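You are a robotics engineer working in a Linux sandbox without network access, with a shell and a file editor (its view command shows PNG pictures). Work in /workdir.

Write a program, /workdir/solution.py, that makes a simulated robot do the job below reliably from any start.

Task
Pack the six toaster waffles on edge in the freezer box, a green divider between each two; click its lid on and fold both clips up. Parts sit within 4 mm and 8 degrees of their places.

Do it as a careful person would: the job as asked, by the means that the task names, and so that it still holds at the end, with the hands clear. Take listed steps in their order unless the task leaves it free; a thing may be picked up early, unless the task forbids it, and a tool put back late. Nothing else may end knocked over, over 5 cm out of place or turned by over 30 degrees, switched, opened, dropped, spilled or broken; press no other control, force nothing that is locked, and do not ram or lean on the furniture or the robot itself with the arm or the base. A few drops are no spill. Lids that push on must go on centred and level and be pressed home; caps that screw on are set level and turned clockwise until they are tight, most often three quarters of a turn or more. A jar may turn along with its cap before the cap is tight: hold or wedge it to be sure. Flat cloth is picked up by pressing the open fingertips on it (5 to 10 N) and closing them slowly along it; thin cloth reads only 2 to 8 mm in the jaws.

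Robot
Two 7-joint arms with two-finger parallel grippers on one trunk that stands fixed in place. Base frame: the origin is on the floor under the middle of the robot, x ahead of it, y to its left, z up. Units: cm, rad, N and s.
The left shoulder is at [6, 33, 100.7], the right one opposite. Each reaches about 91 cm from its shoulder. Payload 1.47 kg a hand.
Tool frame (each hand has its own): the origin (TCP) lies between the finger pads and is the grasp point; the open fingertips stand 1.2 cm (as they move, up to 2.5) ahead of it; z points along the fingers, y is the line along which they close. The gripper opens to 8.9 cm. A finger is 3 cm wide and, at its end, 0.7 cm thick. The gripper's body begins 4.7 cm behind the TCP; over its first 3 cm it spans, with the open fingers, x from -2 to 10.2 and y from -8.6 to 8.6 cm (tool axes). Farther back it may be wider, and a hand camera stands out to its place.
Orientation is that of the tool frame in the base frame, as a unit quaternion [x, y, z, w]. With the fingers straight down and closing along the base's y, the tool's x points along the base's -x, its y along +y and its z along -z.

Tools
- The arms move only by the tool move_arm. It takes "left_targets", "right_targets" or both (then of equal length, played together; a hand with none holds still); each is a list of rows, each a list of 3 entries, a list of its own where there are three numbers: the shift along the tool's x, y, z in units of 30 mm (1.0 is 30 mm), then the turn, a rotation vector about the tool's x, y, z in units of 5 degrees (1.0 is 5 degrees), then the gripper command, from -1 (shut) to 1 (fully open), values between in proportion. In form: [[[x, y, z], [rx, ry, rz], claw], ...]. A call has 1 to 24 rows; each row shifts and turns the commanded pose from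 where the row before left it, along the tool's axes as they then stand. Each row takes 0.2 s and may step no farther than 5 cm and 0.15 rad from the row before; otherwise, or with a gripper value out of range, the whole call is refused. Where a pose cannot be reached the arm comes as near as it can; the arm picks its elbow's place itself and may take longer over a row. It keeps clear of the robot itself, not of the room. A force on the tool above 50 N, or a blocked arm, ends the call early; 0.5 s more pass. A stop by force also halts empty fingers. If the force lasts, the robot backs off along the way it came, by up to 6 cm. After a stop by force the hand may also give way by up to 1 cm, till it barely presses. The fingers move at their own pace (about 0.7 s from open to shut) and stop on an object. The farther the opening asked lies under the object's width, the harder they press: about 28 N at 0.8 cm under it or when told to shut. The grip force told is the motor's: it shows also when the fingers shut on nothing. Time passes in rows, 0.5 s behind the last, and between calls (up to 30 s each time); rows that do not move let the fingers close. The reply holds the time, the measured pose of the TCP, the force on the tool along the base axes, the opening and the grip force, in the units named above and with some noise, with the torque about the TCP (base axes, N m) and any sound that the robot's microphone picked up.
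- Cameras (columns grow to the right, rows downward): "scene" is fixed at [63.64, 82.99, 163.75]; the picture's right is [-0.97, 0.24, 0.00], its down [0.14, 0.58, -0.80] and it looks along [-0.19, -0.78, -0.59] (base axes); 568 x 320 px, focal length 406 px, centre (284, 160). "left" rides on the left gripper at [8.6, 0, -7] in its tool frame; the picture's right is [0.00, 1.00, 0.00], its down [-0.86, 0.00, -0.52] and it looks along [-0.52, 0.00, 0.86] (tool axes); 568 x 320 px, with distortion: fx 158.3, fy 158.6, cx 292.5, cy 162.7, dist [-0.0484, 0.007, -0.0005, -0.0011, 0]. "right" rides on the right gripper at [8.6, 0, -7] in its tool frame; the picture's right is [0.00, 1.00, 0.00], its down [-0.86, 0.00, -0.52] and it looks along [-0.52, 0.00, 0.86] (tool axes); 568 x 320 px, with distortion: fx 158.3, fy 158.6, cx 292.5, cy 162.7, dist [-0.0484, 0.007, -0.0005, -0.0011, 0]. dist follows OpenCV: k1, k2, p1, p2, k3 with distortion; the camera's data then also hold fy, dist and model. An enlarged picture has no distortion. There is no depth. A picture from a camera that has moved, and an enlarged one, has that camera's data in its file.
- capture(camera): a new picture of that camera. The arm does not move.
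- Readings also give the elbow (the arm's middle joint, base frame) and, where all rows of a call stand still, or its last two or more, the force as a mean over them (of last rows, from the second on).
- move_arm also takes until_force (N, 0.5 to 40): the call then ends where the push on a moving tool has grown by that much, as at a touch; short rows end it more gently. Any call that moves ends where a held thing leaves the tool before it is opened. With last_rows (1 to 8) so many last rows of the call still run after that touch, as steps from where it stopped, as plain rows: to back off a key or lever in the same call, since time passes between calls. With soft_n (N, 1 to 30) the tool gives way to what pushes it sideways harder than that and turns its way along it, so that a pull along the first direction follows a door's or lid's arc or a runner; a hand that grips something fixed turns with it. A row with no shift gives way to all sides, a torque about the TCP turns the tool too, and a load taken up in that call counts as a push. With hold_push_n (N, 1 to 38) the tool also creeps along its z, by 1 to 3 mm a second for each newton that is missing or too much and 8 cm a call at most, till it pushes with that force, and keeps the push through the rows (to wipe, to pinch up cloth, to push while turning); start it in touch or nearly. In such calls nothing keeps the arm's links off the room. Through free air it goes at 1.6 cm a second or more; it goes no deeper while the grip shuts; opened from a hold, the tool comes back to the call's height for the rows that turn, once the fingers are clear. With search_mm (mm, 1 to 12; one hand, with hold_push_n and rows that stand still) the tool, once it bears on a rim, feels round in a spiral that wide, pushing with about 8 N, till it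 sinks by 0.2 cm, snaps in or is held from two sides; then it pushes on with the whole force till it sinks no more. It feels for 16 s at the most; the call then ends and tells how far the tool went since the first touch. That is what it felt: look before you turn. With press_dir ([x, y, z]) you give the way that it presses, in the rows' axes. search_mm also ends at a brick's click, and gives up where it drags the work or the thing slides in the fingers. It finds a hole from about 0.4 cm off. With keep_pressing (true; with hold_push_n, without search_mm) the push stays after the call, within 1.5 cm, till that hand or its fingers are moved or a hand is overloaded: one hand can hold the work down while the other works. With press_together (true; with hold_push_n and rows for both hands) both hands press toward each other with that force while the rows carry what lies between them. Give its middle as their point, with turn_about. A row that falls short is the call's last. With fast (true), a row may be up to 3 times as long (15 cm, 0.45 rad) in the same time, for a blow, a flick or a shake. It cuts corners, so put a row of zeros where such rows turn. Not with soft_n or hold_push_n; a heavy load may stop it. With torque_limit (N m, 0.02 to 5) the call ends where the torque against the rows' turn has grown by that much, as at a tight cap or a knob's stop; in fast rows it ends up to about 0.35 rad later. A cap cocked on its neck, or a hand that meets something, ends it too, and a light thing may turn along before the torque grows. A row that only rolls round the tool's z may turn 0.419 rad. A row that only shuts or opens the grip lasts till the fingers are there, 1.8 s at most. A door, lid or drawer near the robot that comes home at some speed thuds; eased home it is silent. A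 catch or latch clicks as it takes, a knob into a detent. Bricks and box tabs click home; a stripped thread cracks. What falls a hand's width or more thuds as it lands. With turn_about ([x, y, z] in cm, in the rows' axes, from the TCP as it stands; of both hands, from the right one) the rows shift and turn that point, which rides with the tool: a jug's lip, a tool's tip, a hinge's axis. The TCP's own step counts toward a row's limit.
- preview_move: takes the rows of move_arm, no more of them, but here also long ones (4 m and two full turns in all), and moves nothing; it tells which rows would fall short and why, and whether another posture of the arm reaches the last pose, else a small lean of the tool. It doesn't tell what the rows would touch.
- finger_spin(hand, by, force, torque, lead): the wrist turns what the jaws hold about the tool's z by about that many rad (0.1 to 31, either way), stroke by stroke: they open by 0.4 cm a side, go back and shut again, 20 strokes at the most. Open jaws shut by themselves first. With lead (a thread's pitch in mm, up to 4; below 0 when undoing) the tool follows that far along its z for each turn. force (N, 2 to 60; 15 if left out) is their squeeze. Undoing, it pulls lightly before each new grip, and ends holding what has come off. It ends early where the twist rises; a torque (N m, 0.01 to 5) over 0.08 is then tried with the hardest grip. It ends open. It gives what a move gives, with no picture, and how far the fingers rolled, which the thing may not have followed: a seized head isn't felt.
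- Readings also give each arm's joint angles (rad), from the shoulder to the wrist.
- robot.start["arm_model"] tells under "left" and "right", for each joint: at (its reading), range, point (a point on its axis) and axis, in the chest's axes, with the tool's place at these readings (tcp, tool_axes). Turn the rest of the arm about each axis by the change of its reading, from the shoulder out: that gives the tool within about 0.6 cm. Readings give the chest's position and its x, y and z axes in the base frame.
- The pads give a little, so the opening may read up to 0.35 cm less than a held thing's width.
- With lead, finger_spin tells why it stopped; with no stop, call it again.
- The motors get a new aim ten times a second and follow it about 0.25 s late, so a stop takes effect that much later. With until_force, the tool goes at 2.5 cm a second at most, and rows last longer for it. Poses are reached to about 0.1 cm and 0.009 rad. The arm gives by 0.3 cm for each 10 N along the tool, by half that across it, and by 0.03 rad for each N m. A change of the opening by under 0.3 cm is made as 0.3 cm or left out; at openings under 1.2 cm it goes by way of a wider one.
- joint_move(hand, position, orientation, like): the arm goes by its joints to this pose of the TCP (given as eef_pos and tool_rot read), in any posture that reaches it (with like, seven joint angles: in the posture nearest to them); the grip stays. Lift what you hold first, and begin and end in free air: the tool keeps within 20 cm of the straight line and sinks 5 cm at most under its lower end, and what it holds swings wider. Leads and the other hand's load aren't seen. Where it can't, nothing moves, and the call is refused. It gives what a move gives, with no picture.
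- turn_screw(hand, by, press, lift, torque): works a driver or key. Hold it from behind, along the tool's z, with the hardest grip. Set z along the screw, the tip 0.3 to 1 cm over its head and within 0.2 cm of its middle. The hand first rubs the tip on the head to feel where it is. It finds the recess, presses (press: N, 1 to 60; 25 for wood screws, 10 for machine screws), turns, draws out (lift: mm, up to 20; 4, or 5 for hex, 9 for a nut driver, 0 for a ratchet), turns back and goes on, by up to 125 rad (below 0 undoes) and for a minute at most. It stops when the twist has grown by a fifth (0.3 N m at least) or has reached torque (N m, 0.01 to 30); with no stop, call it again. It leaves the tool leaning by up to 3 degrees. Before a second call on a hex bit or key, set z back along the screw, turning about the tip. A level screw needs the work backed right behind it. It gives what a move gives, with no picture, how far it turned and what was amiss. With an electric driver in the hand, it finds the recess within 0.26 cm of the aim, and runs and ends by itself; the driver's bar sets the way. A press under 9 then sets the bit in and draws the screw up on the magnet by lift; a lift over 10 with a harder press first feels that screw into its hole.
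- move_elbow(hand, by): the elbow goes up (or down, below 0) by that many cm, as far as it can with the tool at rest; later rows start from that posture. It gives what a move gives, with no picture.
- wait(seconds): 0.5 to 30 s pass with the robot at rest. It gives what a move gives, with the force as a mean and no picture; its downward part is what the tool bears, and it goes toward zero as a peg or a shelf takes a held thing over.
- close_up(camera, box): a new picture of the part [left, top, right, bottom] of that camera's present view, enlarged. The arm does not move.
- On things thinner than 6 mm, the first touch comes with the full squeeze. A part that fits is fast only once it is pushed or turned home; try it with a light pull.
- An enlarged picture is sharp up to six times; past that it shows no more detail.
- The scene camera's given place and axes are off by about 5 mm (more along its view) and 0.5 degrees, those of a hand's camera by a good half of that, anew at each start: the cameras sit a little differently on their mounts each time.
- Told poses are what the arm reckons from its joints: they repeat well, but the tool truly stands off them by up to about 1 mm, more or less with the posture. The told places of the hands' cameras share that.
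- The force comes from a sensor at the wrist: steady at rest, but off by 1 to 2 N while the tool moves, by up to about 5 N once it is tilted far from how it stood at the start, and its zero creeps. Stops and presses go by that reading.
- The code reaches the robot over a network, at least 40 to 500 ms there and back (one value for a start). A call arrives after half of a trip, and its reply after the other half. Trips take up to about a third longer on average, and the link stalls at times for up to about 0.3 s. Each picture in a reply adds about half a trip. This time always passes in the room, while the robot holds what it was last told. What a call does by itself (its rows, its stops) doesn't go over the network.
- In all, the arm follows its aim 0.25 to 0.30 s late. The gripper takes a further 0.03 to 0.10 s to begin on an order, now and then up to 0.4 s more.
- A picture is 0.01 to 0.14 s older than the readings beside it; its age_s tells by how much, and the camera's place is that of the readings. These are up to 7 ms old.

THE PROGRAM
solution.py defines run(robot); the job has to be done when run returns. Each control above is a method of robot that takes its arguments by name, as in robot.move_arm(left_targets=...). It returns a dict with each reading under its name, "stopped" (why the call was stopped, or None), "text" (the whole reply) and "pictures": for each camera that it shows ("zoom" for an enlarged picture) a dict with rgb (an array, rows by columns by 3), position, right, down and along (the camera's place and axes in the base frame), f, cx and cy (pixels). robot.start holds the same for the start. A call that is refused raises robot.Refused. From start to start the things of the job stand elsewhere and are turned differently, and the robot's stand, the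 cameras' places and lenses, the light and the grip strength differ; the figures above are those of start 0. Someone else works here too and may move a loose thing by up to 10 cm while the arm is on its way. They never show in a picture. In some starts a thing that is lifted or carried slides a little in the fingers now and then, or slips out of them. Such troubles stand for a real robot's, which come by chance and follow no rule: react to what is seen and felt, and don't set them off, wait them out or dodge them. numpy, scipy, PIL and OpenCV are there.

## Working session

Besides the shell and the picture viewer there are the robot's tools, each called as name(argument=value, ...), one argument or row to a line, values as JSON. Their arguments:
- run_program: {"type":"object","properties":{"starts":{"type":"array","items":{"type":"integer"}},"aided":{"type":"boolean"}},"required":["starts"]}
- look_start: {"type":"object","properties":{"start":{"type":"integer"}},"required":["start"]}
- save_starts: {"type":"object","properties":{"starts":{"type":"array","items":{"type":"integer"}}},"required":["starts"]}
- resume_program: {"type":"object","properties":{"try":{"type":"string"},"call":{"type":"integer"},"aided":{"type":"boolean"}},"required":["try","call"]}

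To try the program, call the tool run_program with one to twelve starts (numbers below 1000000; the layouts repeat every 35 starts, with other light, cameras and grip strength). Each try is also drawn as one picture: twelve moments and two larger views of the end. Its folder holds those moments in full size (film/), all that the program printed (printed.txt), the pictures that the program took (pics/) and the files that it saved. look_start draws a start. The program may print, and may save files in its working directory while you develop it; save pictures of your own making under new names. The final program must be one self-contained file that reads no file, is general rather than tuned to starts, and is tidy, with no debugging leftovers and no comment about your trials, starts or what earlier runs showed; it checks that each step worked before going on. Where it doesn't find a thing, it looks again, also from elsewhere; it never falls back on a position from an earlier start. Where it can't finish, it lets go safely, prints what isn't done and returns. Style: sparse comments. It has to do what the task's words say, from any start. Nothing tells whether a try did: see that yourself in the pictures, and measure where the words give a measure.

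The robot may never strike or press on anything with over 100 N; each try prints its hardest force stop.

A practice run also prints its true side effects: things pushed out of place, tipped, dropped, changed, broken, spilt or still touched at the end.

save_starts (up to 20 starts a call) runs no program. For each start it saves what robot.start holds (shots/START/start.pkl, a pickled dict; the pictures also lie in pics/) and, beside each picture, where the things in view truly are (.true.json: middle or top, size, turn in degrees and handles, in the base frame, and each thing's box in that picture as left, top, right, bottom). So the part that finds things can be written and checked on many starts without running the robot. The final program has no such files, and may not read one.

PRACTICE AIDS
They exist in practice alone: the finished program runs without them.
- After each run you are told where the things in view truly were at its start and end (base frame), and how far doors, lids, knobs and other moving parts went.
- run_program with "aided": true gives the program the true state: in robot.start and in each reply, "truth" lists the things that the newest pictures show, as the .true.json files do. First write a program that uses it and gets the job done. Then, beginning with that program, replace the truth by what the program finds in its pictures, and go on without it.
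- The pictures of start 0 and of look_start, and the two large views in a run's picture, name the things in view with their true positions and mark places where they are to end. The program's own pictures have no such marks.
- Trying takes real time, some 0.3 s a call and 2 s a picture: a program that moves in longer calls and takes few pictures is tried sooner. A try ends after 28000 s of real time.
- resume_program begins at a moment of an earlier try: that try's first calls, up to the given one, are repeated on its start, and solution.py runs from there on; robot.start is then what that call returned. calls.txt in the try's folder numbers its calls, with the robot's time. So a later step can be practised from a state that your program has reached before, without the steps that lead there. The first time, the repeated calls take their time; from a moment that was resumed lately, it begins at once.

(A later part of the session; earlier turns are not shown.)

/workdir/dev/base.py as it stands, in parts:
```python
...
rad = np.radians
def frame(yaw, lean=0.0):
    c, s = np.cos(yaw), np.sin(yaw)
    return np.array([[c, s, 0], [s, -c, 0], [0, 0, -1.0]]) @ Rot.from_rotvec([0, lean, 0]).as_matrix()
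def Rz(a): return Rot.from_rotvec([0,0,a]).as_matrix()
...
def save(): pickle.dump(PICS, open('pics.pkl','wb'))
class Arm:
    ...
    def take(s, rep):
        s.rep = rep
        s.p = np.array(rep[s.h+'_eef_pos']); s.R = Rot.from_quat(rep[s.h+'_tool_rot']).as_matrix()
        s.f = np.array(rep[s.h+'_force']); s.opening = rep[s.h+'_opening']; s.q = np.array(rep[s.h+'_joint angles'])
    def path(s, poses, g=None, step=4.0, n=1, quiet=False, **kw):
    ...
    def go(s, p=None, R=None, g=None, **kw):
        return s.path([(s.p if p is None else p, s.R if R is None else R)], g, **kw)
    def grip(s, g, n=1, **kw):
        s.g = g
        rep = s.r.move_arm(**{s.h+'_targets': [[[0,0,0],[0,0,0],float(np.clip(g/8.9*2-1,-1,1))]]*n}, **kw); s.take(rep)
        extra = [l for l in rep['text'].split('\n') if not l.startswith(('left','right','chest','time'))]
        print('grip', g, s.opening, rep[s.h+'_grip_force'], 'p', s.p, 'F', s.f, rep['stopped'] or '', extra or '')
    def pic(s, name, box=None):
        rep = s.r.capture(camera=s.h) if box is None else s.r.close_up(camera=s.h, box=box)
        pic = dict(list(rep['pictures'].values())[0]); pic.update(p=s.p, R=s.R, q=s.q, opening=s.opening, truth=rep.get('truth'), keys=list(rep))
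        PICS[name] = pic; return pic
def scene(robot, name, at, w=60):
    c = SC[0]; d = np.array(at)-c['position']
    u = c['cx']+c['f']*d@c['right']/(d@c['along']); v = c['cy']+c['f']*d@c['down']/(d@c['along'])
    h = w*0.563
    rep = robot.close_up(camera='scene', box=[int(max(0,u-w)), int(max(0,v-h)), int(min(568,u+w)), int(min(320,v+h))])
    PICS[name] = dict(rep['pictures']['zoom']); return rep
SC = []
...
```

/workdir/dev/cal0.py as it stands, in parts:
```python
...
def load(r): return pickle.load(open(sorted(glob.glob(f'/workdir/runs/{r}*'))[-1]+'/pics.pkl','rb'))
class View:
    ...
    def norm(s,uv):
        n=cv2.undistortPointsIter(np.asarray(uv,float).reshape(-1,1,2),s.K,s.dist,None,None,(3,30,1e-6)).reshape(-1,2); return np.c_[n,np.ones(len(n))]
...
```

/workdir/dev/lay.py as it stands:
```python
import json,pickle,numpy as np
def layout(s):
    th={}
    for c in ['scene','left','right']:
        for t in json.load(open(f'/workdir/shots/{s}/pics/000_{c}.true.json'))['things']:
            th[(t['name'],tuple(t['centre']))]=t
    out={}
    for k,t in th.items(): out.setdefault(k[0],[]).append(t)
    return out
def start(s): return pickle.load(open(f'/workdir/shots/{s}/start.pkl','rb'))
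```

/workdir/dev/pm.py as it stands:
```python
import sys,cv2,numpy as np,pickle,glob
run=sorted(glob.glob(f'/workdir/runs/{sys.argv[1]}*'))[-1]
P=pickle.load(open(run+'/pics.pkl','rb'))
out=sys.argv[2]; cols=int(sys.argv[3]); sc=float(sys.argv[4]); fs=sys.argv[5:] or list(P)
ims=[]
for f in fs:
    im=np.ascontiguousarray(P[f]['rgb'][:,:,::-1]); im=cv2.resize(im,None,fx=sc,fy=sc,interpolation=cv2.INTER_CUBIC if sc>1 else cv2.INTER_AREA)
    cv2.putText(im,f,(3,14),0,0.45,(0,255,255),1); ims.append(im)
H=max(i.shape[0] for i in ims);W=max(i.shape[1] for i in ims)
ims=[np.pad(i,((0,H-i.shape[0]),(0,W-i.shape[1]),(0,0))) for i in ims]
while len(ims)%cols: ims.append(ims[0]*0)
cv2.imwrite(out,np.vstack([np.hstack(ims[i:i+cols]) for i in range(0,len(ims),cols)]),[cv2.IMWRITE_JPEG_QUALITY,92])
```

View /workdir/v/a.jpg

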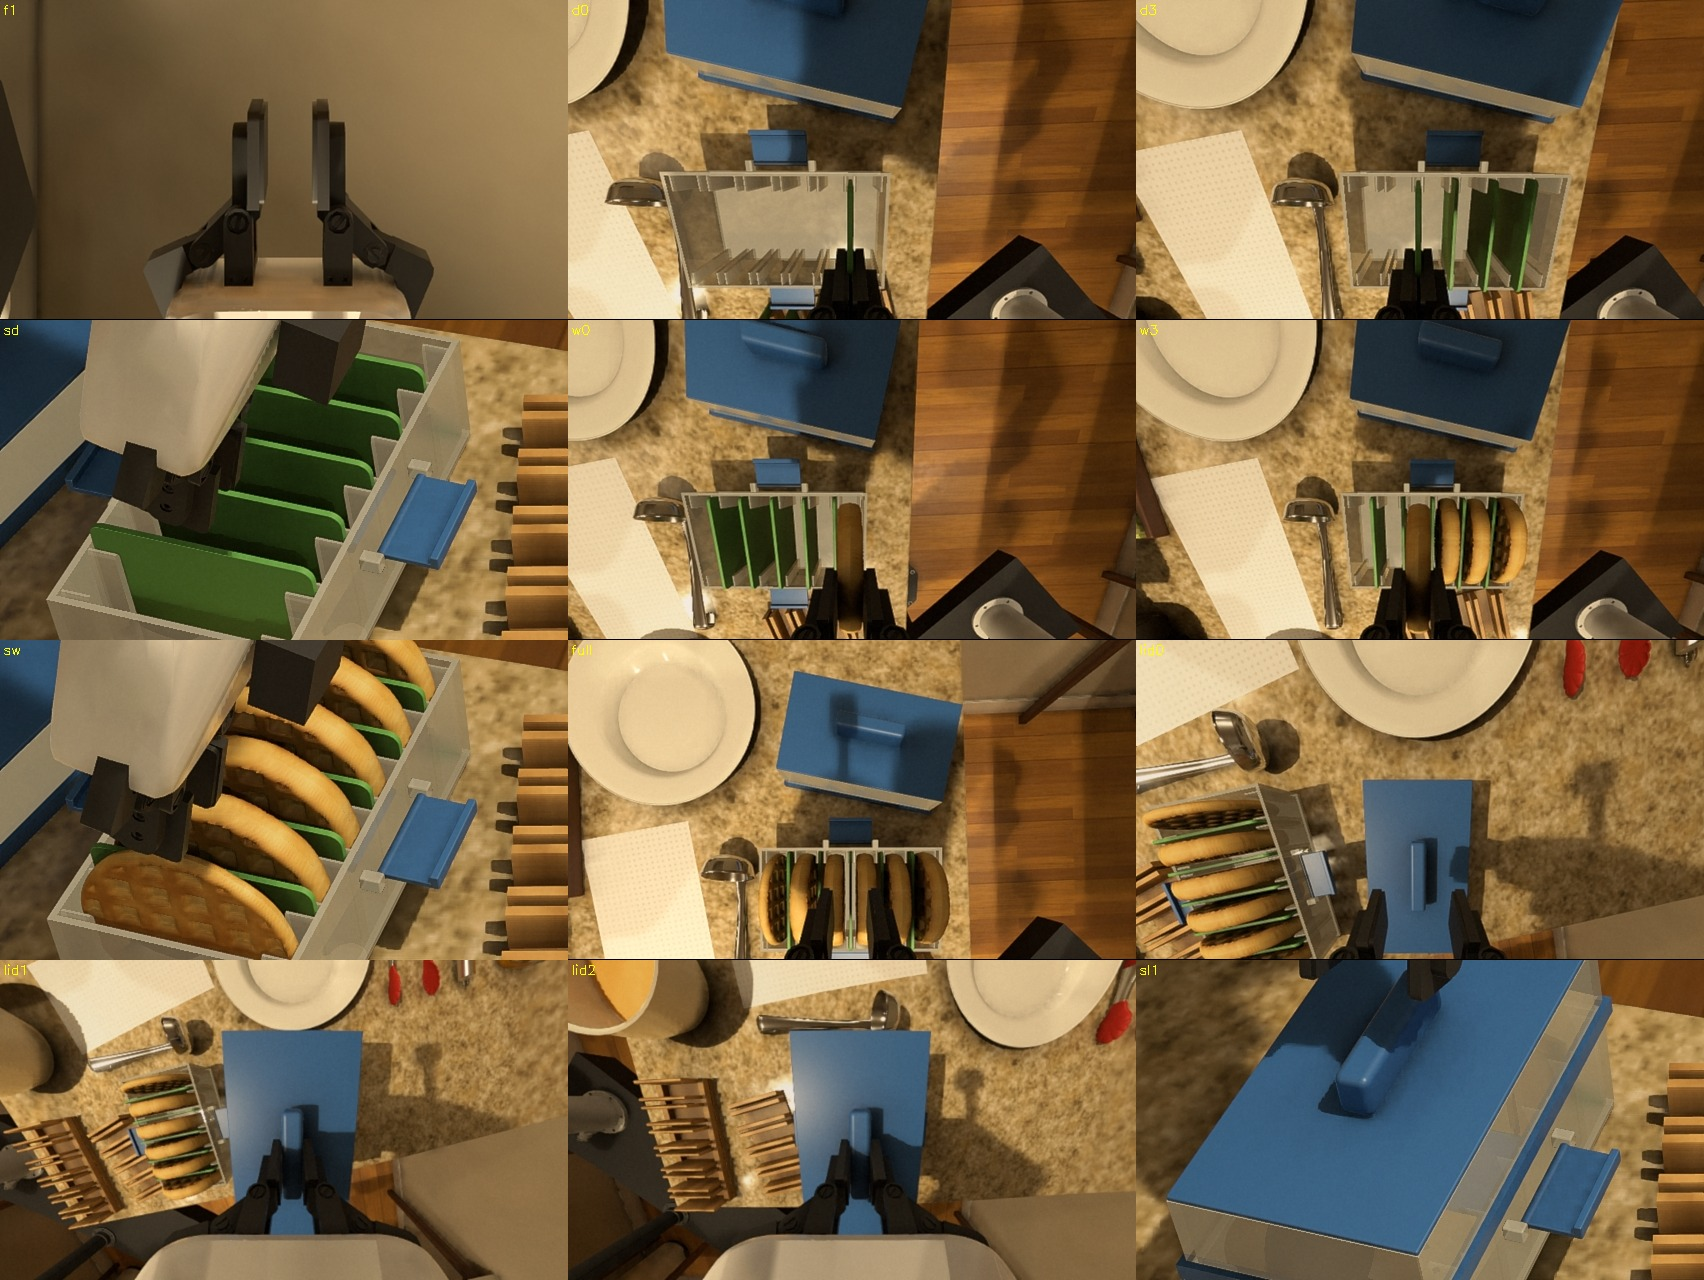

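```bash
cd /workdir
cat >> dev/base.py <<'E'
def tcp(tip, R, ahead=2.45): return np.array(tip,float) - ahead*R[:,2]
UP = np.array([0,0,1.0])
def show(rep, *names):
    print('   T', [(t['name'][-9:], t['centre'], t.get('yaw'), t.get('tilt'), t.get('now','')) for t in rep['truth'] if any(n in t['name'] for n in names)])
def nudge(A, d, n=1, **kw):
    rep = A.r.move_arm(**{A.h+'_targets':[[(A.R.T@np.array(d)/3/n).tolist(),[0,0,0],float(np.clip(A.g/8.9*2-1,-1,1))]]*n+[[[0,0,0],[0,0,0],float(np.clip(A.g/8.9*2-1,-1,1))]]*3}, **kw); A.take(rep)
    return [l for l in rep['text'].split('\n') if not l.startswith(('left','right','chest','time'))]
E
cat dev/base.py > solution.py; cat >> solution.py <<'E'
def run(robot):
    SC.append(robot.capture(camera='scene')['pictures']['scene'])
    y = rad(-47.5); c = np.array([57.7,-21.5,0]); B = Rz(y)
    A = Arm(robot, 'right')
    R = frame(y+rad(90), 0)
    A.go(A.p+[-2,0,-0.5]); A.go(c+107.8*UP, R); A.grip(0)
    A.go(c+105*UP, R, until_force=3, step=0.5)
    for k in range(20):
        e = nudge(A,[0,0,-0.12]); print(A.p, A.f, e, [k for k in A.rep if not k.startswith(('left','right','chest'))] if e else '')
        if A.f[2] > 38: break
    A.go(A.p+3*UP)
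    show(scene(robot, 'sl1', c+98*UP), 'box')
    R = frame(y+rad(90), rad(50))
    A.go(tcp(c+B@[-9,-6,106],R), R); A.go(tcp(c+B@[-9,-6,100],R), R); A.pic('a')
    A.go(tcp(c+B@[-8.8,-4.5,94.0],R), R, until_force=4); A.go(tcp(c+B@[-8.8,-2.5,93.4],R), R, until_force=4)
    A.pic('b', [200,80,380,230])
    for k,d in enumerate([[0,0,.5]]*3+[[.15,0,.5]]*3+[[.3,0,.2]]*3+[[.15,0,0]]*9):
        e = nudge(A, B@d); print(B.T@(A.p+2.45*A.R[:,2]-c), B.T@A.f, e)
        if k%3==2: show(scene(robot, f'k{k}', c+98*UP), 'box')
    A.go(A.p+B@[-2,0,0]); show(scene(robot, 'end', c+98*UP), 'box'); A.pic('c', [200,80,380,230])
    save()
E
```

```text
(no output)
```

resume_program(
  try="005_start4",
  call=143,
  aided=true,
)

```text
start 4: the program ran to its end; ended at 306 s after 60 calls; force stops 0; side effects: freeze waffle broken; picture: runs/006_start4/film.png
truly, at the start (base frame, cm): freezer box middle [57.7, -21.5, 94.3], turned -47.0 degrees; divider middle [41.4, -19.8, 95.3], turned -32.0 degrees; divider middle [43.3, -16.7, 95.3], turned -32.0 degrees; divider middle [45.2, -13.6, 95.3], turned -32.0 degrees; divider middle [47.1, -10.6, 95.3], turned -32.0 degrees; divider middle [49.0, -7.5, 95.3], turned -32.0 degrees; toaster waffle middle [29.0, -10.0, 96.7], turned -45.0 degrees; toaster waffle middle [31.6, -7.3, 96.7], turned -45.0 degrees; toaster waffle middle [34.2, -4.7, 96.7], turned -45.0 degrees; toaster waffle middle [36.9, -2.1, 96.7], turned -45.0 degrees; toaster waffle middle [39.5, 0.5, 96.7], turned -45.0 degrees; toaster waffle middle [42.1, 3.1, 96.7], turned -45.0 degrees; freezer box lid middle [68.3, -36.2, 94.5], turned -59.0 degrees; toast rack middle [35.5, -3.4, 93.2], turned -45.0 degrees; divider holder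 middle [45.2, -13.6, 92.4], turned -32.0 degrees; left box clip middle [52.4, -15.7, 95.9], turned to 90.0 degrees (shut 0.0, open 90.0)
truly, at the end (base frame, cm): freezer box middle [58.1, -21.6, 94.3], turned -46.0 degrees; divider middle [53.6, -25.9, 95.1], turned -46.0 degrees; divider middle [55.8, -23.8, 95.1], turned -46.0 degrees; divider middle [58.1, -21.6, 95.1], turned -46.0 degrees; divider middle [60.4, -19.5, 95.1], turned -46.0 degrees; divider middle [62.6, -17.3, 95.1], turned -46.0 degrees; toaster waffle middle [52.7, -27.0, 96.3], turned -46.0 degrees; toaster waffle middle [54.7, -24.7, 96.4], turned -46.0 degrees; toaster waffle middle [57.0, -22.6, 96.4], turned -46.0 degrees; toaster waffle middle [59.2, -20.5, 96.4], turned -46.0 degrees; toaster waffle middle [61.5, -18.4, 96.3], turned -46.0 degrees; toaster waffle middle [63.7, -16.3, 96.3], turned -46.0 degrees; freezer box lid middle [58.1, -21.6, 100.7], turned -46.0 degrees; left box clip middle [52.7, -16.0, 95.9], turned to 90.0 degrees (shut 0.0, open 90.0); divider holder middle [45.2, -13.6, 92.4], turned -32.0 degrees; right box clip middle [63.5, -27.3, 95.9], turned to 90.0 degrees (shut 0.0, open 90.0)
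truly, parts that move: left box clip turns from 0 (shut) to 90 (open) degrees: 90 at the start, 90 to 90 on the way, 90 at the end; right box clip turns from 0 (shut) to 90 (open) degrees: 90 at the start, 90 to 90 on the way, 90 at the end
ed; the commanded pose now lies on the row's line, as far along as the tool got"]
[-8.96 -5.45 98.43] [0.08 1.42 0.3 ] []
[-8.88 -5.46 98.92] [-0.2   1.27 -0.5 ] []
[-8.87 -5.47 99.42] [ 0.02  1.2  -0.4 ] []
   T [('eezer box', [57.9, -21.4, 94.3], -47.0, 0, ''), ('r box lid', [57.9, -21.4, 100.7], -48.0, 0, ''), (' box clip', [52.6, -15.6, 95.9], None, None, 90.0), (' box clip', [63.2, -27.2, 95.9], None, None, 90.0)]
[-8.77 -5.47 99.91] [-0.13  1.34 -0.1 ] []
[ -8.64  -5.45 100.36] [-0.14  1.48  0.1 ] []
[ -8.49  -5.45 100.87] [-0.2   1.27 -0.1 ] []
   T [('eezer box', [57.9, -21.4, 94.3], -47.0, 0, ''), ('r box lid', [57.9, -21.4, 100.7], -48.0, 0, ''), (' box clip', [52.6, -15.6, 95.9], None, None, 90.0), (' box clip', [63.2, -27.2, 95.9], None, None, 90.0)]
[ -8.16  -5.48 101.06] [-0.28  1.47 -0.1 ] []
[ -7.83  -5.46 101.33] [0.08 1.42 0.2 ] []
[ -7.61  -5.52 101.51] [-0.13  1.34  0.  ] []
   T [('eezer box', [57.9, -21.4, 94.3], -47.0, 0, ''), ('r box lid', [57.9, -21.4, 100.7], -48.0, 0, ''), (' box clip', [52.6, -15.6, 95.9], None, None, 90.0), (' box clip', [63.2, -27.2, 95.9], None, None, 90.0)]
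[ -7.39  -5.46 101.51] [-0.34  1.4   0.1 ] []
[ -7.28  -5.43 101.5 ] [-0.2   1.41 -0.2 ] []
[ -7.16  -5.5  101.53] [ 0.15  1.35 -0.1 ] []
   T [('eezer box', [57.9, -21.4, 94.3], -47.0, 0, ''), ('r box lid', [57.9, -21.4, 100.7], -48.0, 0, ''), (' box clip', [52.6, -15.6, 95.9], None, None, 90.0), (' box clip', [63.2, -27.2, 95.9], None, None, 90.0)]
[ -6.93  -5.45 101.48] [-0.06  1.41  0.  ] []
[ -6.86  -5.42 101.49] [0.02 1.2  0.1 ] []
[ -6.74  -5.5  101.48] [-2.27  0.18  0.6 ] []
   T [('eezer box', [57.9, -21.4, 94.3], -47.0, 0, ''), ('r box lid', [57.9, -21.4, 100.7], -48.0, 0, ''), (' box clip', [52.6, -15.6, 95.9], None, None, 90.0), (' box clip', [63.2, -27.2, 95.9], None, None, 90.0)]
[ -6.63  -5.49 101.5 ] [-2.25 -0.38  0.8 ] []
[ -6.41  -5.48 101.58] [-2.53 -0.39  0.4 ] []
[ -6.29  -5.44 101.57] [-3.05  0.08  1.4 ] []
   T [('eezer box', [58.1, -21.6, 94.3], -46.0, 0, ''), ('r box lid', [58.1, -21.6, 100.7], -46.0, 0, ''), (' box clip', [52.7, -15.9, 95.9], None, None, 90.0), (' box clip', [63.5, -27.3, 95.9], None, None, 90.0)]
go [ 46.71 -20.33 103.15] err [ 0.05 -0.12 -0.09] [ 0.04 -0.1   0.02] F [1.1 1.  0.1] o 0.0 21.7 t 305.3 
   T [('eezer box', [58.1, -21.6, 94.3], -46.0, 0, ''), ('r box lid', [58.1, -21.6, 100.7], -46.0, 0, ''), (' box clip', [52.7, -16.0, 95.9], None, None, 90.0), (' box clip', [63.5, -27.3, 95.9], None, None, 90.0)]
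```

```bash
cd /workdir; head -33 runs/006_start4/printed.txt | cut -c1-150; sed -n 22,32p runs/006_start4/calls.txt; tail -2 runs/006_start4/calls.txt; python3 dev/pm.py 006 v/a.jpg 2 1 sl1 a b k2
```

```text
go [ 55.06 -22.1  108.46] err [0.   0.08 0.01] [0. 0. 0.] F [ 0.8  0.4 -0.4] o 4.05 0.1 t 235.8 
go [ 57.7 -21.5 107.8] err [ 0.01 -0.03 -0.01] [ 0.19 -0.17  0.05] F [ 0.5 -0.2 -0.4] o 4.05 0.1 t 237.1 
grip 0 0.0 20.7 p [ 57.71 -21.56 107.84] F [ 0.5 -0.3 -0.3]  
STOP stopped in row 4 (right hand): the force on the tool changed by as much as was asked; the commanded pose now lies on the row's line, as far along
go [ 57.7 -21.5 105. ] err [ 0.04 -0.03  1.75] [ 0.19 -0.17  0.05] F [ 0.3 -0.2 -0.1] o 0.0 20.7 t 239.9 ["stopped in row 4 (right hand): the force on
[ 57.75 -21.53 106.74] [ 0.5 -0.2  2.1] [] 
[ 57.75 -21.53 106.74] [ 0.4 -0.2  3.5] [] 
[ 57.77 -21.52 106.73] [ 0.  -0.1  5.9] [] 
[ 57.74 -21.5  106.73] [ 0.7 -0.5  7. ] [] 
[ 57.76 -21.49 106.73] [-0.7 -0.1  8.9] [] 
[ 57.77 -21.5  106.73] [-1.2 -0.7 10.5] [] 
[ 57.75 -21.49 106.73] [-0.2 -0.7 10.9] [] 
[ 57.77 -21.5  106.72] [-1.5 -0.6 12.8] [] 
[ 57.78 -21.5  106.72] [-2.5 -0.8 15.3] [] 
[ 57.75 -21.51 106.72] [-0.1 -0.1 15.7] [] 
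[ 57.79 -21.5  106.72] [-2.7 -0.8 18.1] [] 
[ 57.76 -21.51 106.71] [-1.1 -0.3 18.7] [] 
[ 57.77 -21.49 106.71] [-1.9 -1.3 20. ] [] 
[ 57.77 -21.5  106.71] [-1.2 -0.6 21.2] [] 
[ 57.77 -21.5  106.71] [-2.  -0.5 23.8] [] 
[ 57.77 -21.51 106.7 ] [-2.4 -0.7 25.2] [] 
[ 57.78 -21.53 106.69] [-3.5 -1.3 26.4] [] 
[ 57.77 -21.51 106.58] [-5.5 -1.8 27.6] ['heard: snap'] ['stopped', 'text', 'time_s', 'heard', 'truth', 'pictures']
[ 57.77 -21.51 106.58] [-3.2 -0.9 28.1] [] 
[ 57.78 -21.5  106.58] [-4.  -1.  30.7] [] 
go [ 57.78 -21.5  109.58] err [-0.05 -0.12 -2.25] [ 0.72 -0.58 -0.  ] F [ 0.2 -0.3 -0.5] o 0.0 20.9 t 270.1 
   T [('eezer box', [57.8, -21.4, 94.3], -47.0, 0, ''), ('r box lid', [57.8, -21.4, 100.7], -48.0, 0, ''), (' box clip', [63.1, -27.2, 95.9], None, No
go [ 45.81 -20.19 107.57] err [-0.05  0.05 -0.09] [-0.05  0.19 -0.4 ] F [0.8 0.9 0.4] o 0.0 20.5 t 272.3 
go [ 45.81 -20.19 101.57] err [ 0.02 -0.07  0.09] [ 0.07 -0.21 -0.01] F [0.8 1.  0.3] o 0.0 20.5 t 273.4 
STOP stopped in row 1 (right hand): the force on the tool changed by as much as was asked; the commanded pose now lies on the row's line, as far along
go [ 47.05 -19.32  95.57] err [-0.78 -0.51  3.99] [-0.01 -0.1   0.07] F [1.  1.  0.1] o 0.0 20.8 t 275.6 ["stopped in row 1 (right hand): the force on
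STOP stopped in row 1 (right hand): the force on the tool changed by as much as was asked; the commanded pose now lies on the row's line, as far along
go [ 48.53 -17.97  94.97] err [-2.27 -1.86  4.56] [ 0.03 -0.12 -0.03] F [0.7 0.8 0.2] o 0.0 20.8 t 276.6 ["stopped in row 1 (right hand): the force on
22 40.9 s move_arm
23 44.3 s move_arm
24 45.4 s move_arm
25 46.5 s move_arm
26 47.9 s move_arm
27 51.0 s move_arm
28 52.2 s move_arm
29 53.5 s move_arm
30 55.1 s move_arm
31 56.0 s move_arm
32 59.9 s move_arm
202 305.4 s close_up
203 305.7 s close_up
```

View /workdir/v/a.jpg

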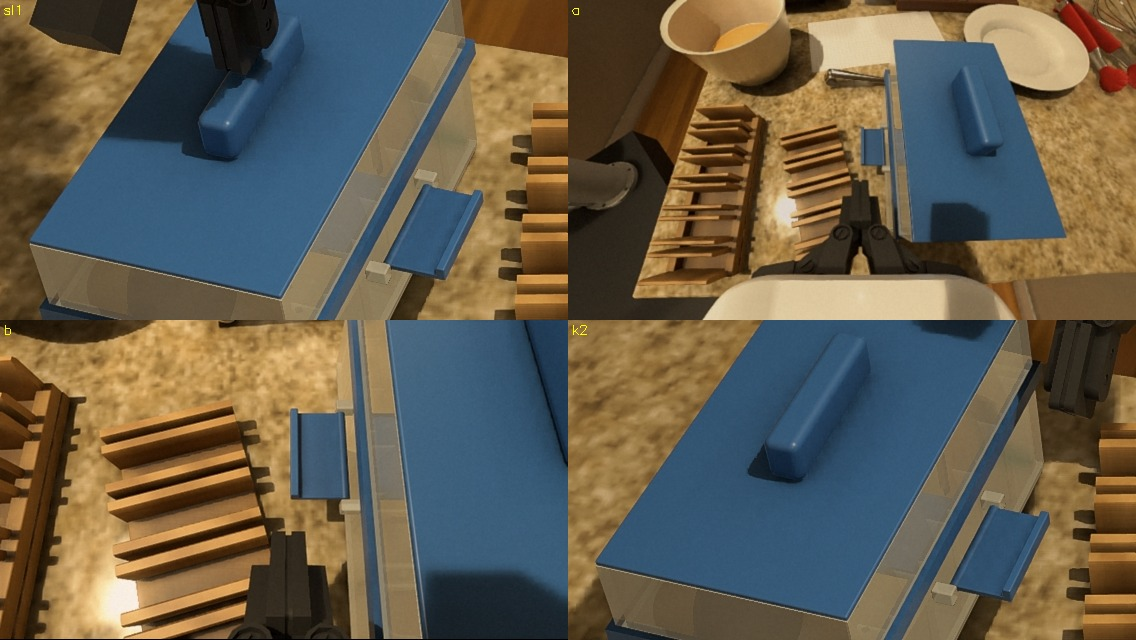

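```bash
cd /workdir
cat dev/base.py > solution.py; cat >> solution.py <<'E'
def run(robot):
    SC.append(robot.capture(camera='scene')['pictures']['scene'])
    robot.start.update(robot.wait(seconds=0.5))
    y = rad(-47.5); c = np.array([57.8,-21.4,0]); B = Rz(y)
    A = Arm(robot, 'right')
    A.go(A.p+[-2,0,1])
    R = frame(y, rad(25))
    corner = np.array([1.5,0,2.45])
    A.go(c+B@[-10.5,0,104]-R@corner, R); A.go(c+B@[-10.3,0,95.4]-R@corner, R, until_force=4)
    A.pic('a', [200,80,380,230])
    pts = [[-10.3,95.4],[-9.6,95.4]]+[[-6.25-3.15*np.cos(a),95.8+3.15*np.sin(a)] for a in rad([-3,5,15,25,35,45])]+[[-6.25-3.0*np.cos(a),95.8+3.0*np.sin(a)] for a in rad([55,62,68,72,76,79,82,85,88,91,94])]
    for k in range(1,len(pts)):
        d = np.subtract(pts[k],pts[k-1])
        e = nudge(A, B@[d[0],0,d[1]]); print(B.T@(A.p+A.R@corner-c), B.T@A.f, e)
        if k%3==0: show(scene(robot, f'k{k}', c+98*UP), 'left')
    A.go(A.p+B@[-2,0,0]); show(scene(robot, 'end', c+98*UP), 'box'); A.pic('c', [200,80,380,230])
    save()
E
```

```text
(no output)
```

resume_program(
  try="006_start4",
  call=169,
  aided=true,
)

```text
start 4: the program ran to its end; ended at 309 s after 33 calls; force stops 0; side effects: freeze waffle broken; picture: runs/007_start4/film.png
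truly, at the start (base frame, cm): freezer box middle [57.7, -21.5, 94.3], turned -47.0 degrees; divider middle [41.4, -19.8, 95.3], turned -32.0 degrees; divider middle [43.3, -16.7, 95.3], turned -32.0 degrees; divider middle [45.2, -13.6, 95.3], turned -32.0 degrees; divider middle [47.1, -10.6, 95.3], turned -32.0 degrees; divider middle [49.0, -7.5, 95.3], turned -32.0 degrees; toaster waffle middle [29.0, -10.0, 96.7], turned -45.0 degrees; toaster waffle middle [31.6, -7.3, 96.7], turned -45.0 degrees; toaster waffle middle [34.2, -4.7, 96.7], turned -45.0 degrees; toaster waffle middle [36.9, -2.1, 96.7], turned -45.0 degrees; toaster waffle middle [39.5, 0.5, 96.7], turned -45.0 degrees; toaster waffle middle [42.1, 3.1, 96.7], turned -45.0 degrees; freezer box lid middle [68.3, -36.2, 94.5], turned -59.0 degrees; toast rack middle [35.5, -3.4, 93.2], turned -45.0 degrees; divider holder middle [45.2, -13.6, 92.4], turned -32.0 degrees; left box clip middle [52.4, -15.7, 95.9], turned to 90.0 degrees (shut 0.0, open 90.0)
truly, at the end (base frame, cm): freezer box middle [57.8, -21.4, 94.3], turned -47.0 degrees; freezer box lid middle [57.8, -21.4, 100.7], turned -48.0 degrees; left box clip middle [52.5, -15.7, 95.9], turned to 90.0 degrees (shut 0.0, open 90.0); divider holder middle [45.2, -13.6, 92.4], turned -32.0 degrees; batter ladle middle [64.9, -7.9, 94.0], turned -45.0 degrees; toast rack middle [35.5, -3.4, 93.2], turned -45.0 degrees; bowl cupboard drawer middle [59.0, -3.8, 78.7], slid to 0.0 (shut 0.0, open 45.5); batter bowl middle [52.8, 13.0, 95.5], turned -135.0 degrees; paper towel middle [73.9, 0.9, 91.0], its own corners [[67.4, 15.4, 91.0], [58.3, 3.5, 91.0], [80.5, -13.6, 91.0], [89.6, -1.7, 91.0]], 100% lying open; waffle plate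 middle [90.7, -22.5, 92.2], turned -135.0 degrees
truly, parts that move: left box clip turns from 0 (shut) to 90 (open) degrees: 90 at the start, 90 to 90 on the way, 90 at the end; right box clip turns from 0 (shut) to 90 (open) degrees: 90 at the start, 90 to 90 on the way, 90 at the end; bowl cupboard drawer slides from 0 (shut) to 455 (open) mm: 0 at the start, 0 to 0 on the way, 0 at the end
go [ 55.76 -21.59 108.32] err [-0.05  0.05 -0.01] [0. 0. 0.] F [ 0.4  0.3 -0.2] o 0.0 20.3 t 272.4 
go [ 49.09 -11.89 105.59] err [ 0.03 -0.09 -0.04] [ 0.3   0.26 -0.19] F [-0.8  0.3 -0.8] o 0.0 20.8 t 275.5 
go [ 49.22 -12.04  96.99] err [-0.05  0.08 -0.01] [-0.09 -0.24  0.05] F [-0.5  0.2 -0.4] o 0.0 20.7 t 279.6 
[-9.68 -0.06 95.38] [-0.69 -0.31 -0.7 ] []
[-9.45  0.01 95.62] [-0.77 -0.1  -0.6 ] []
[-9.46 -0.03 96.05] [-0.76 -0.39 -0.7 ] []
   T [(' box clip', [52.5, -15.7, 95.9], None, None, 90.0)]
[-9.4   0.   96.59] [-0.54 -0.59 -0.3 ] []
[-9.2   0.05 97.1 ] [-0.77 -0.1  -0.7 ] []
[-8.94  0.   97.64] [-0.63 -0.1  -0.8 ] []
   T [(' box clip', [52.5, -15.7, 95.9], None, None, 90.0)]
[-8.62 -0.   98.07] [-0.62 -0.38 -0.7 ] []
[-8.1   0.05 98.26] [-0.91 -0.25 -0.3 ] []
[-7.74  0.01 98.46] [-1.12 -0.19 -0.6 ] []
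   T [(' box clip', [52.5, -15.7, 95.9], None, None, 90.0)]
[-7.51 -0.03 98.54] [-0.55 -0.31 -0.6 ] []
[-7.32  0.04 98.65] [-0.55 -0.45 -0.5 ] []
[-7.07 -0.03 98.68] [-0.69 -0.45 -0.3 ] []
   T [(' box clip', [52.5, -15.7, 95.9], None, None, 90.0)]
[-6.98  0.   98.75] [-1.04 -0.4  -0.5 ] []
[-6.77 -0.02 98.76] [-0.55 -0.45 -0.5 ] []
[-6.6   0.05 98.78] [-0.69 -0.45 -0.4 ] []
   T [(' box clip', [52.5, -15.7, 95.9], None, None, 90.0)]
[-6.48 -0.05 98.75] [-0.63 -0.24 -0.4 ] []
[-6.25  0.03 98.77] [-0.42 -0.16 -0.4 ] []
[-6.16  0.04 98.79] [-0.76 -0.39 -0.4 ] []
   T [(' box clip', [52.5, -15.7, 95.9], None, None, 90.0)]
go [ 50.71 -13.6  100.39] err [-0.05 -0.05 -0.04] [0. 0. 0.] F [-0.3  0.4 -0.6] o 0.0 20.9 t 308.4 
   T [('eezer box', [57.8, -21.4, 94.3], -47.0, 0, ''), ('r box lid', [57.8, -21.4, 100.7], -48.0, 0, ''), (' box clip', [52.5, -15.7, 95.9], None, None, 90.0), (' box clip', [63.1, -27.2, 95.9], None, None, 90.0)]
```

```bash
cd /workdir; python3 dev/pm.py 007 v/a.jpg 2 1 a k3 k9 k18; cat > /tmp/d.py <<'E'
import sys; sys.path.insert(0,'dev')
from cal0 import *
P=load('004'); m=np.load('dev/m4.npy'); y=np.radians(-47.27); B=Rot.from_rotvec([0,0,y]).as_matrix(); c=np.array([57.7,-21.5,0])+B@[-.07,-.07,0]
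def ray(name,uv):
    v=View(P[name],m); d=(v.norm([uv])@v.R.T)[0]; return B.T@(v.p-c),B.T@d
def at(name,uv,ax,val):
    o,d=ray(name,np.array(uv)/1.5); return o+d*(val-o[ax])/d[ax]
print(ray('slot3',(284,160)))
for n,uv in dict(lip_out_top=(117,560-478),lip_in_top=(147,558-478),lip_in_base=(158,540-478),out_bottom=(128,532-478),hinge_in=(375,545-478)).items():
    print(n,[at('slot3',uv,2,z) for z in (95.65,95.95,96.5)])
for n,uv in dict(lip_out_top=(154,888-478),lip_in_top=(183,890-478),base=(195,870-478)).items():
    print(n,[at('slot3',uv,2,z) for z in (95.65,95.95,96.5)])
E
python3 /tmp/d.py
```

```text
(array([ -5.509,   9.216, 110.98 ]), array([ 0.007, -0.523, -0.852]))
lip_out_top [array([-9.083,  2.01 , 95.65 ]), array([-9.013,  2.151, 95.95 ]), array([-8.885,  2.409, 96.5  ])]
lip_in_top [array([-8.723,  2.037, 95.65 ]), array([-8.661,  2.178, 95.95 ]), array([-8.545,  2.435, 96.5  ])]
lip_in_base [array([-8.571,  2.271, 95.65 ]), array([-8.511,  2.407, 95.95 ]), array([-8.401,  2.656, 96.5  ])]
out_bottom [array([-8.914,  2.373, 95.65 ]), array([-8.848,  2.506, 95.95 ]), array([-8.726,  2.752, 96.5  ])]
hinge_in [array([-6.007,  2.216, 95.65 ]), array([-5.997,  2.353, 95.95 ]), array([-5.979,  2.604, 96.5  ])]
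lip_out_top [array([-9.112, -2.941, 95.65 ]), array([-9.042, -2.703, 95.95 ]), array([-8.912, -2.267, 96.5  ])]
lip_in_top [array([-8.717, -2.975, 95.65 ]), array([-8.654, -2.736, 95.95 ]), array([-8.539, -2.299, 96.5  ])]
base [array([-8.524, -2.628, 95.65 ]), array([-8.465, -2.396, 95.95 ]), array([-8.357, -1.972, 96.5  ])]
```

View /workdir/v/a.jpg

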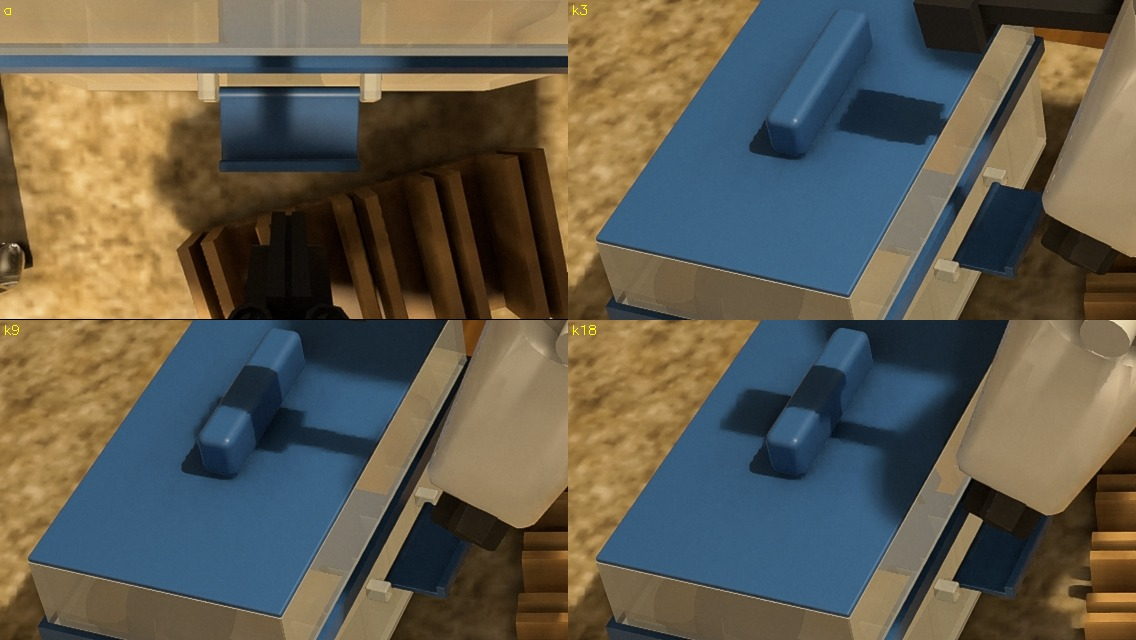

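```bash
cd /workdir; python3 - <<'E'
s=open('solution.py').read()
a=s.index('    pts = '); b=s.index('    for k in range(1,len(pts))')
s=s[:a]+"    pts = [[-10.3,95.4],[-9.5,95.2],[-8.4,95.2]]+[[-6.25-2.1*np.cos(a),95.8+2.1*np.sin(a)] for a in rad([-10,0,10,20,30,40,50,58,64,70,74,78,82,86,90,94,98,102])]\n"+s[b:]
s=s.replace("if k%3==0: show(scene(robot, f'k{k}', c+98*UP), 'left')","if k%2==0: show(scene(robot, f'k{k}', c+98*UP), 'left')")
open('solution.py','w').write(s)
E
```

```text
(no output)
```

resume_program(
  try="006_start4",
  call=169,
  aided=true,
)

```text
start 4: the program ran to its end; ended at 313 s after 39 calls; force stops 0; side effects: freeze waffle broken; picture: runs/008_start4/film.png
truly, at the start (base frame, cm): freezer box middle [57.7, -21.5, 94.3], turned -47.0 degrees; divider middle [41.4, -19.8, 95.3], turned -32.0 degrees; divider middle [43.3, -16.7, 95.3], turned -32.0 degrees; divider middle [45.2, -13.6, 95.3], turned -32.0 degrees; divider middle [47.1, -10.6, 95.3], turned -32.0 degrees; divider middle [49.0, -7.5, 95.3], turned -32.0 degrees; toaster waffle middle [29.0, -10.0, 96.7], turned -45.0 degrees; toaster waffle middle [31.6, -7.3, 96.7], turned -45.0 degrees; toaster waffle middle [34.2, -4.7, 96.7], turned -45.0 degrees; toaster waffle middle [36.9, -2.1, 96.7], turned -45.0 degrees; toaster waffle middle [39.5, 0.5, 96.7], turned -45.0 degrees; toaster waffle middle [42.1, 3.1, 96.7], turned -45.0 degrees; freezer box lid middle [68.3, -36.2, 94.5], turned -59.0 degrees; toast rack middle [35.5, -3.4, 93.2], turned -45.0 degrees; divider holder middle [45.2, -13.6, 92.4], turned -32.0 degrees; left box clip middle [52.4, -15.7, 95.9], turned to 90.0 degrees (shut 0.0, open 90.0)
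truly, at the end (base frame, cm): freezer box middle [58.3, -22.0, 94.3], turned -48.0 degrees; freezer box lid middle [58.3, -22.0, 100.7], turned -48.0 degrees; left box clip middle [54.0, -17.2, 97.4], turned to 9.7 degrees (shut 0.0, open 90.0); divider holder middle [45.2, -13.6, 92.4], turned -32.0 degrees; batter ladle middle [64.9, -7.9, 94.0], turned -45.0 degrees; toast rack middle [35.5, -3.4, 93.2], turned -45.0 degrees; bowl cupboard drawer middle [59.0, -3.8, 78.7], slid to 0.0 (shut 0.0, open 45.5); batter bowl middle [52.8, 13.0, 95.5], turned -135.0 degrees; paper towel middle [73.9, 0.9, 91.0], its own corners [[67.4, 15.4, 91.0], [58.3, 3.5, 91.0], [80.5, -13.6, 91.0], [89.6, -1.7, 91.0]], 100% lying open; waffle plate middle [90.7, -22.5, 92.2], turned -135.0 degrees
truly, parts that move: left box clip turns from 0 (shut) to 90 (open) degrees: 90 at the start, 9 to 90 on the way, 9.7 at the end; right box clip turns from 0 (shut) to 90 (open) degrees: 90 at the start, 90 to 90 on the way, 90 at the end; bowl cupboard drawer slides from 0 (shut) to 455 (open) mm: 0 at the start, 0 to 0 on the way, 0 at the end
go [ 55.76 -21.59 108.32] err [-0.05  0.05 -0.01] [0. 0. 0.] F [ 0.4  0.3 -0.2] o 0.0 20.3 t 272.4 
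go [ 49.09 -11.89 105.59] err [ 0.   -0.07 -0.02] [ 0.38  0.2  -0.06] F [-0.5  0.1 -0.6] o 0.0 20.8 t 275.5 
go [ 49.22 -12.04  96.99] err [-0.05  0.04 -0.01] [-0.18  0.06 -0.08] F [-0.5  0.3 -0.2] o 0.0 20.7 t 279.6 
[-9.59 -0.07 95.17] [-0.63 -0.24 -0.8 ] []
[-8.56 -0.06 95.18] [-3.16 -0.49 -0.4 ] []
   T [(' box clip', [52.6, -15.7, 95.9], None, None, 89.5)]
[-8.48  0.   95.38] [-3.65 -0.73 -0.9 ] []
[-8.39 -0.02 95.76] [-0.76 -0.39 -0.4 ] []
   T [(' box clip', [52.7, -15.8, 96.3], None, None, 74.0)]
[-8.38 -0.01 96.12] [-1.14  0.09 -0.6 ] []
[-8.27 -0.03 96.55] [-0.9  -0.53 -0.6 ] []
   T [(' box clip', [52.8, -15.9, 96.6], None, None, 61.3)]
[-8.12 -0.03 96.81] [-0.69 -0.31 -0.5 ] []
[-7.95  0.04 97.12] [-0.99 -0.04 -0.6 ] []
   T [(' box clip', [53.0, -16.1, 96.9], None, None, 47.3)]
[-7.58 -0.01 97.41] [-0.71 -0.03 -0.4 ] []
[-7.38 -0.03 97.51] [-0.55 -0.31 -0.3 ] []
   T [(' box clip', [53.2, -16.4, 97.2], None, None, 32.2)]
[-7.2   0.03 97.62] [-0.97 -0.47 -0.6 ] []
[-6.98 -0.03 97.75] [-0.91 -0.25 -0.4 ] []
   T [(' box clip', [53.4, -16.6, 97.3], None, None, 21.9)]
[-6.92 -0.   97.74] [-0.98 -0.33 -0.6 ] []
[-6.71 -0.06 97.82] [-0.62 -0.38 -1.1 ] []
   T [(' box clip', [53.5, -16.7, 97.4], None, None, 14.1)]
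[-6.61 -0.02 97.82] [-0.55 -0.31 -0.9 ] []
[-6.49  0.02 97.79] [-3.15 -0.77 -0.7 ] []
   T [(' box clip', [53.6, -16.8, 97.4], None, None, 9.2)]
[-6.3  -0.04 97.85] [-2.07 -1.22 -0.5 ] []
[-6.24  0.05 97.83] [-3.34 -1.28 -0.6 ] []
   T [(' box clip', [53.8, -17.0, 97.4], None, None, 9.1)]
[-6.15  0.04 97.82] [-3.95 -0.31 -0.6 ] []
[-5.92  0.08 97.84] [-3.18 -0.21 -0.6 ] []
   T [(' box clip', [54.0, -17.2, 97.4], None, None, 9.1)]
go [ 50.89 -13.75  99.43] err [ 0.   -0.12  0.01] [-0.08  0.14  0.09] F [-0.7  0.8 -0.9] o 0.0 21.4 t 312.3 
   T [('eezer box', [58.3, -22.0, 94.3], -48.0, 0, ''), ('r box lid', [58.3, -22.0, 100.7], -48.0, 0, ''), (' box clip', [54.0, -17.2, 97.4], None, None, 9.7), (' box clip', [63.6, -27.8, 95.9], None, None, 90.0)]
```

```bash
cd /workdir; cat dev/base.py > solution.py; cat >> solution.py <<'E'
def run(robot):
    SC.append(robot.capture(camera='scene')['pictures']['scene'])
    robot.start.update(robot.wait(seconds=0.5))
    y = rad(-47.7); c = np.array([58.3,-22.0,0]); B = Rz(y)
    A = Arm(robot, 'right'); L = Arm(robot, 'left')
    A.go(A.p+10*UP)
    R = frame(y, 0) @ Rot.from_rotvec([rad(25),0,0]).as_matrix(); print(R[:,2])
    corner = np.array([-1.5,0,2.45])
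    A.go(c+B@[10,0,106.5]-R@corner, R); A.go(c+B@[9.6,0,95.0]-R@corner, R, until_force=4)
    A.path([(c+B@[6.25+2.5*np.cos(a),0,95.0+2.6*np.sin(a)]-R@corner, R) for a in rad([0,0,10,20,30,40,50,60,68,74])])
    show(scene(robot, 'a', c+98*UP), 'box'); A.pic('b')
    RL = frame(y, rad(55)); cl = np.array([1.5,0,2.45])
    L.path([([38,30,122],frame(rad(-100))),([42,15,115],frame(rad(-50),rad(20))),(c+B@[-12,0,103]-RL@cl, RL)], g=0); print(L.q)
    L.go(c+B@[-7.0,0,98.2]-RL@cl, RL)
    scene(robot, 'c', c+98*UP, 120); L.pic('d')
    for k in range(26):
        e = nudge(A, B@[-0.1,0,0]); L.take(A.rep); print(B.T@(A.p+A.R@corner-c), B.T@A.f, B.T@(L.p+L.R@cl-c), B.T@L.f, e)
        if np.linalg.norm(A.f)>30: break
    A.go(A.p+B@[4,0,0]); L.go(L.p+B@[-8,0,5]); show(scene(robot, 'end', c+98*UP), 'box'); A.pic('e', [200,80,380,230]); L.pic('f', [200,80,380,230])
    A.go(A.p+10*UP); A.go(c+112*UP+B@[-4,0,0], frame(y,rad(30)),8.9); A.pic('g', [170,80,410,230])
    save()
E
```

```text
(no output)
```

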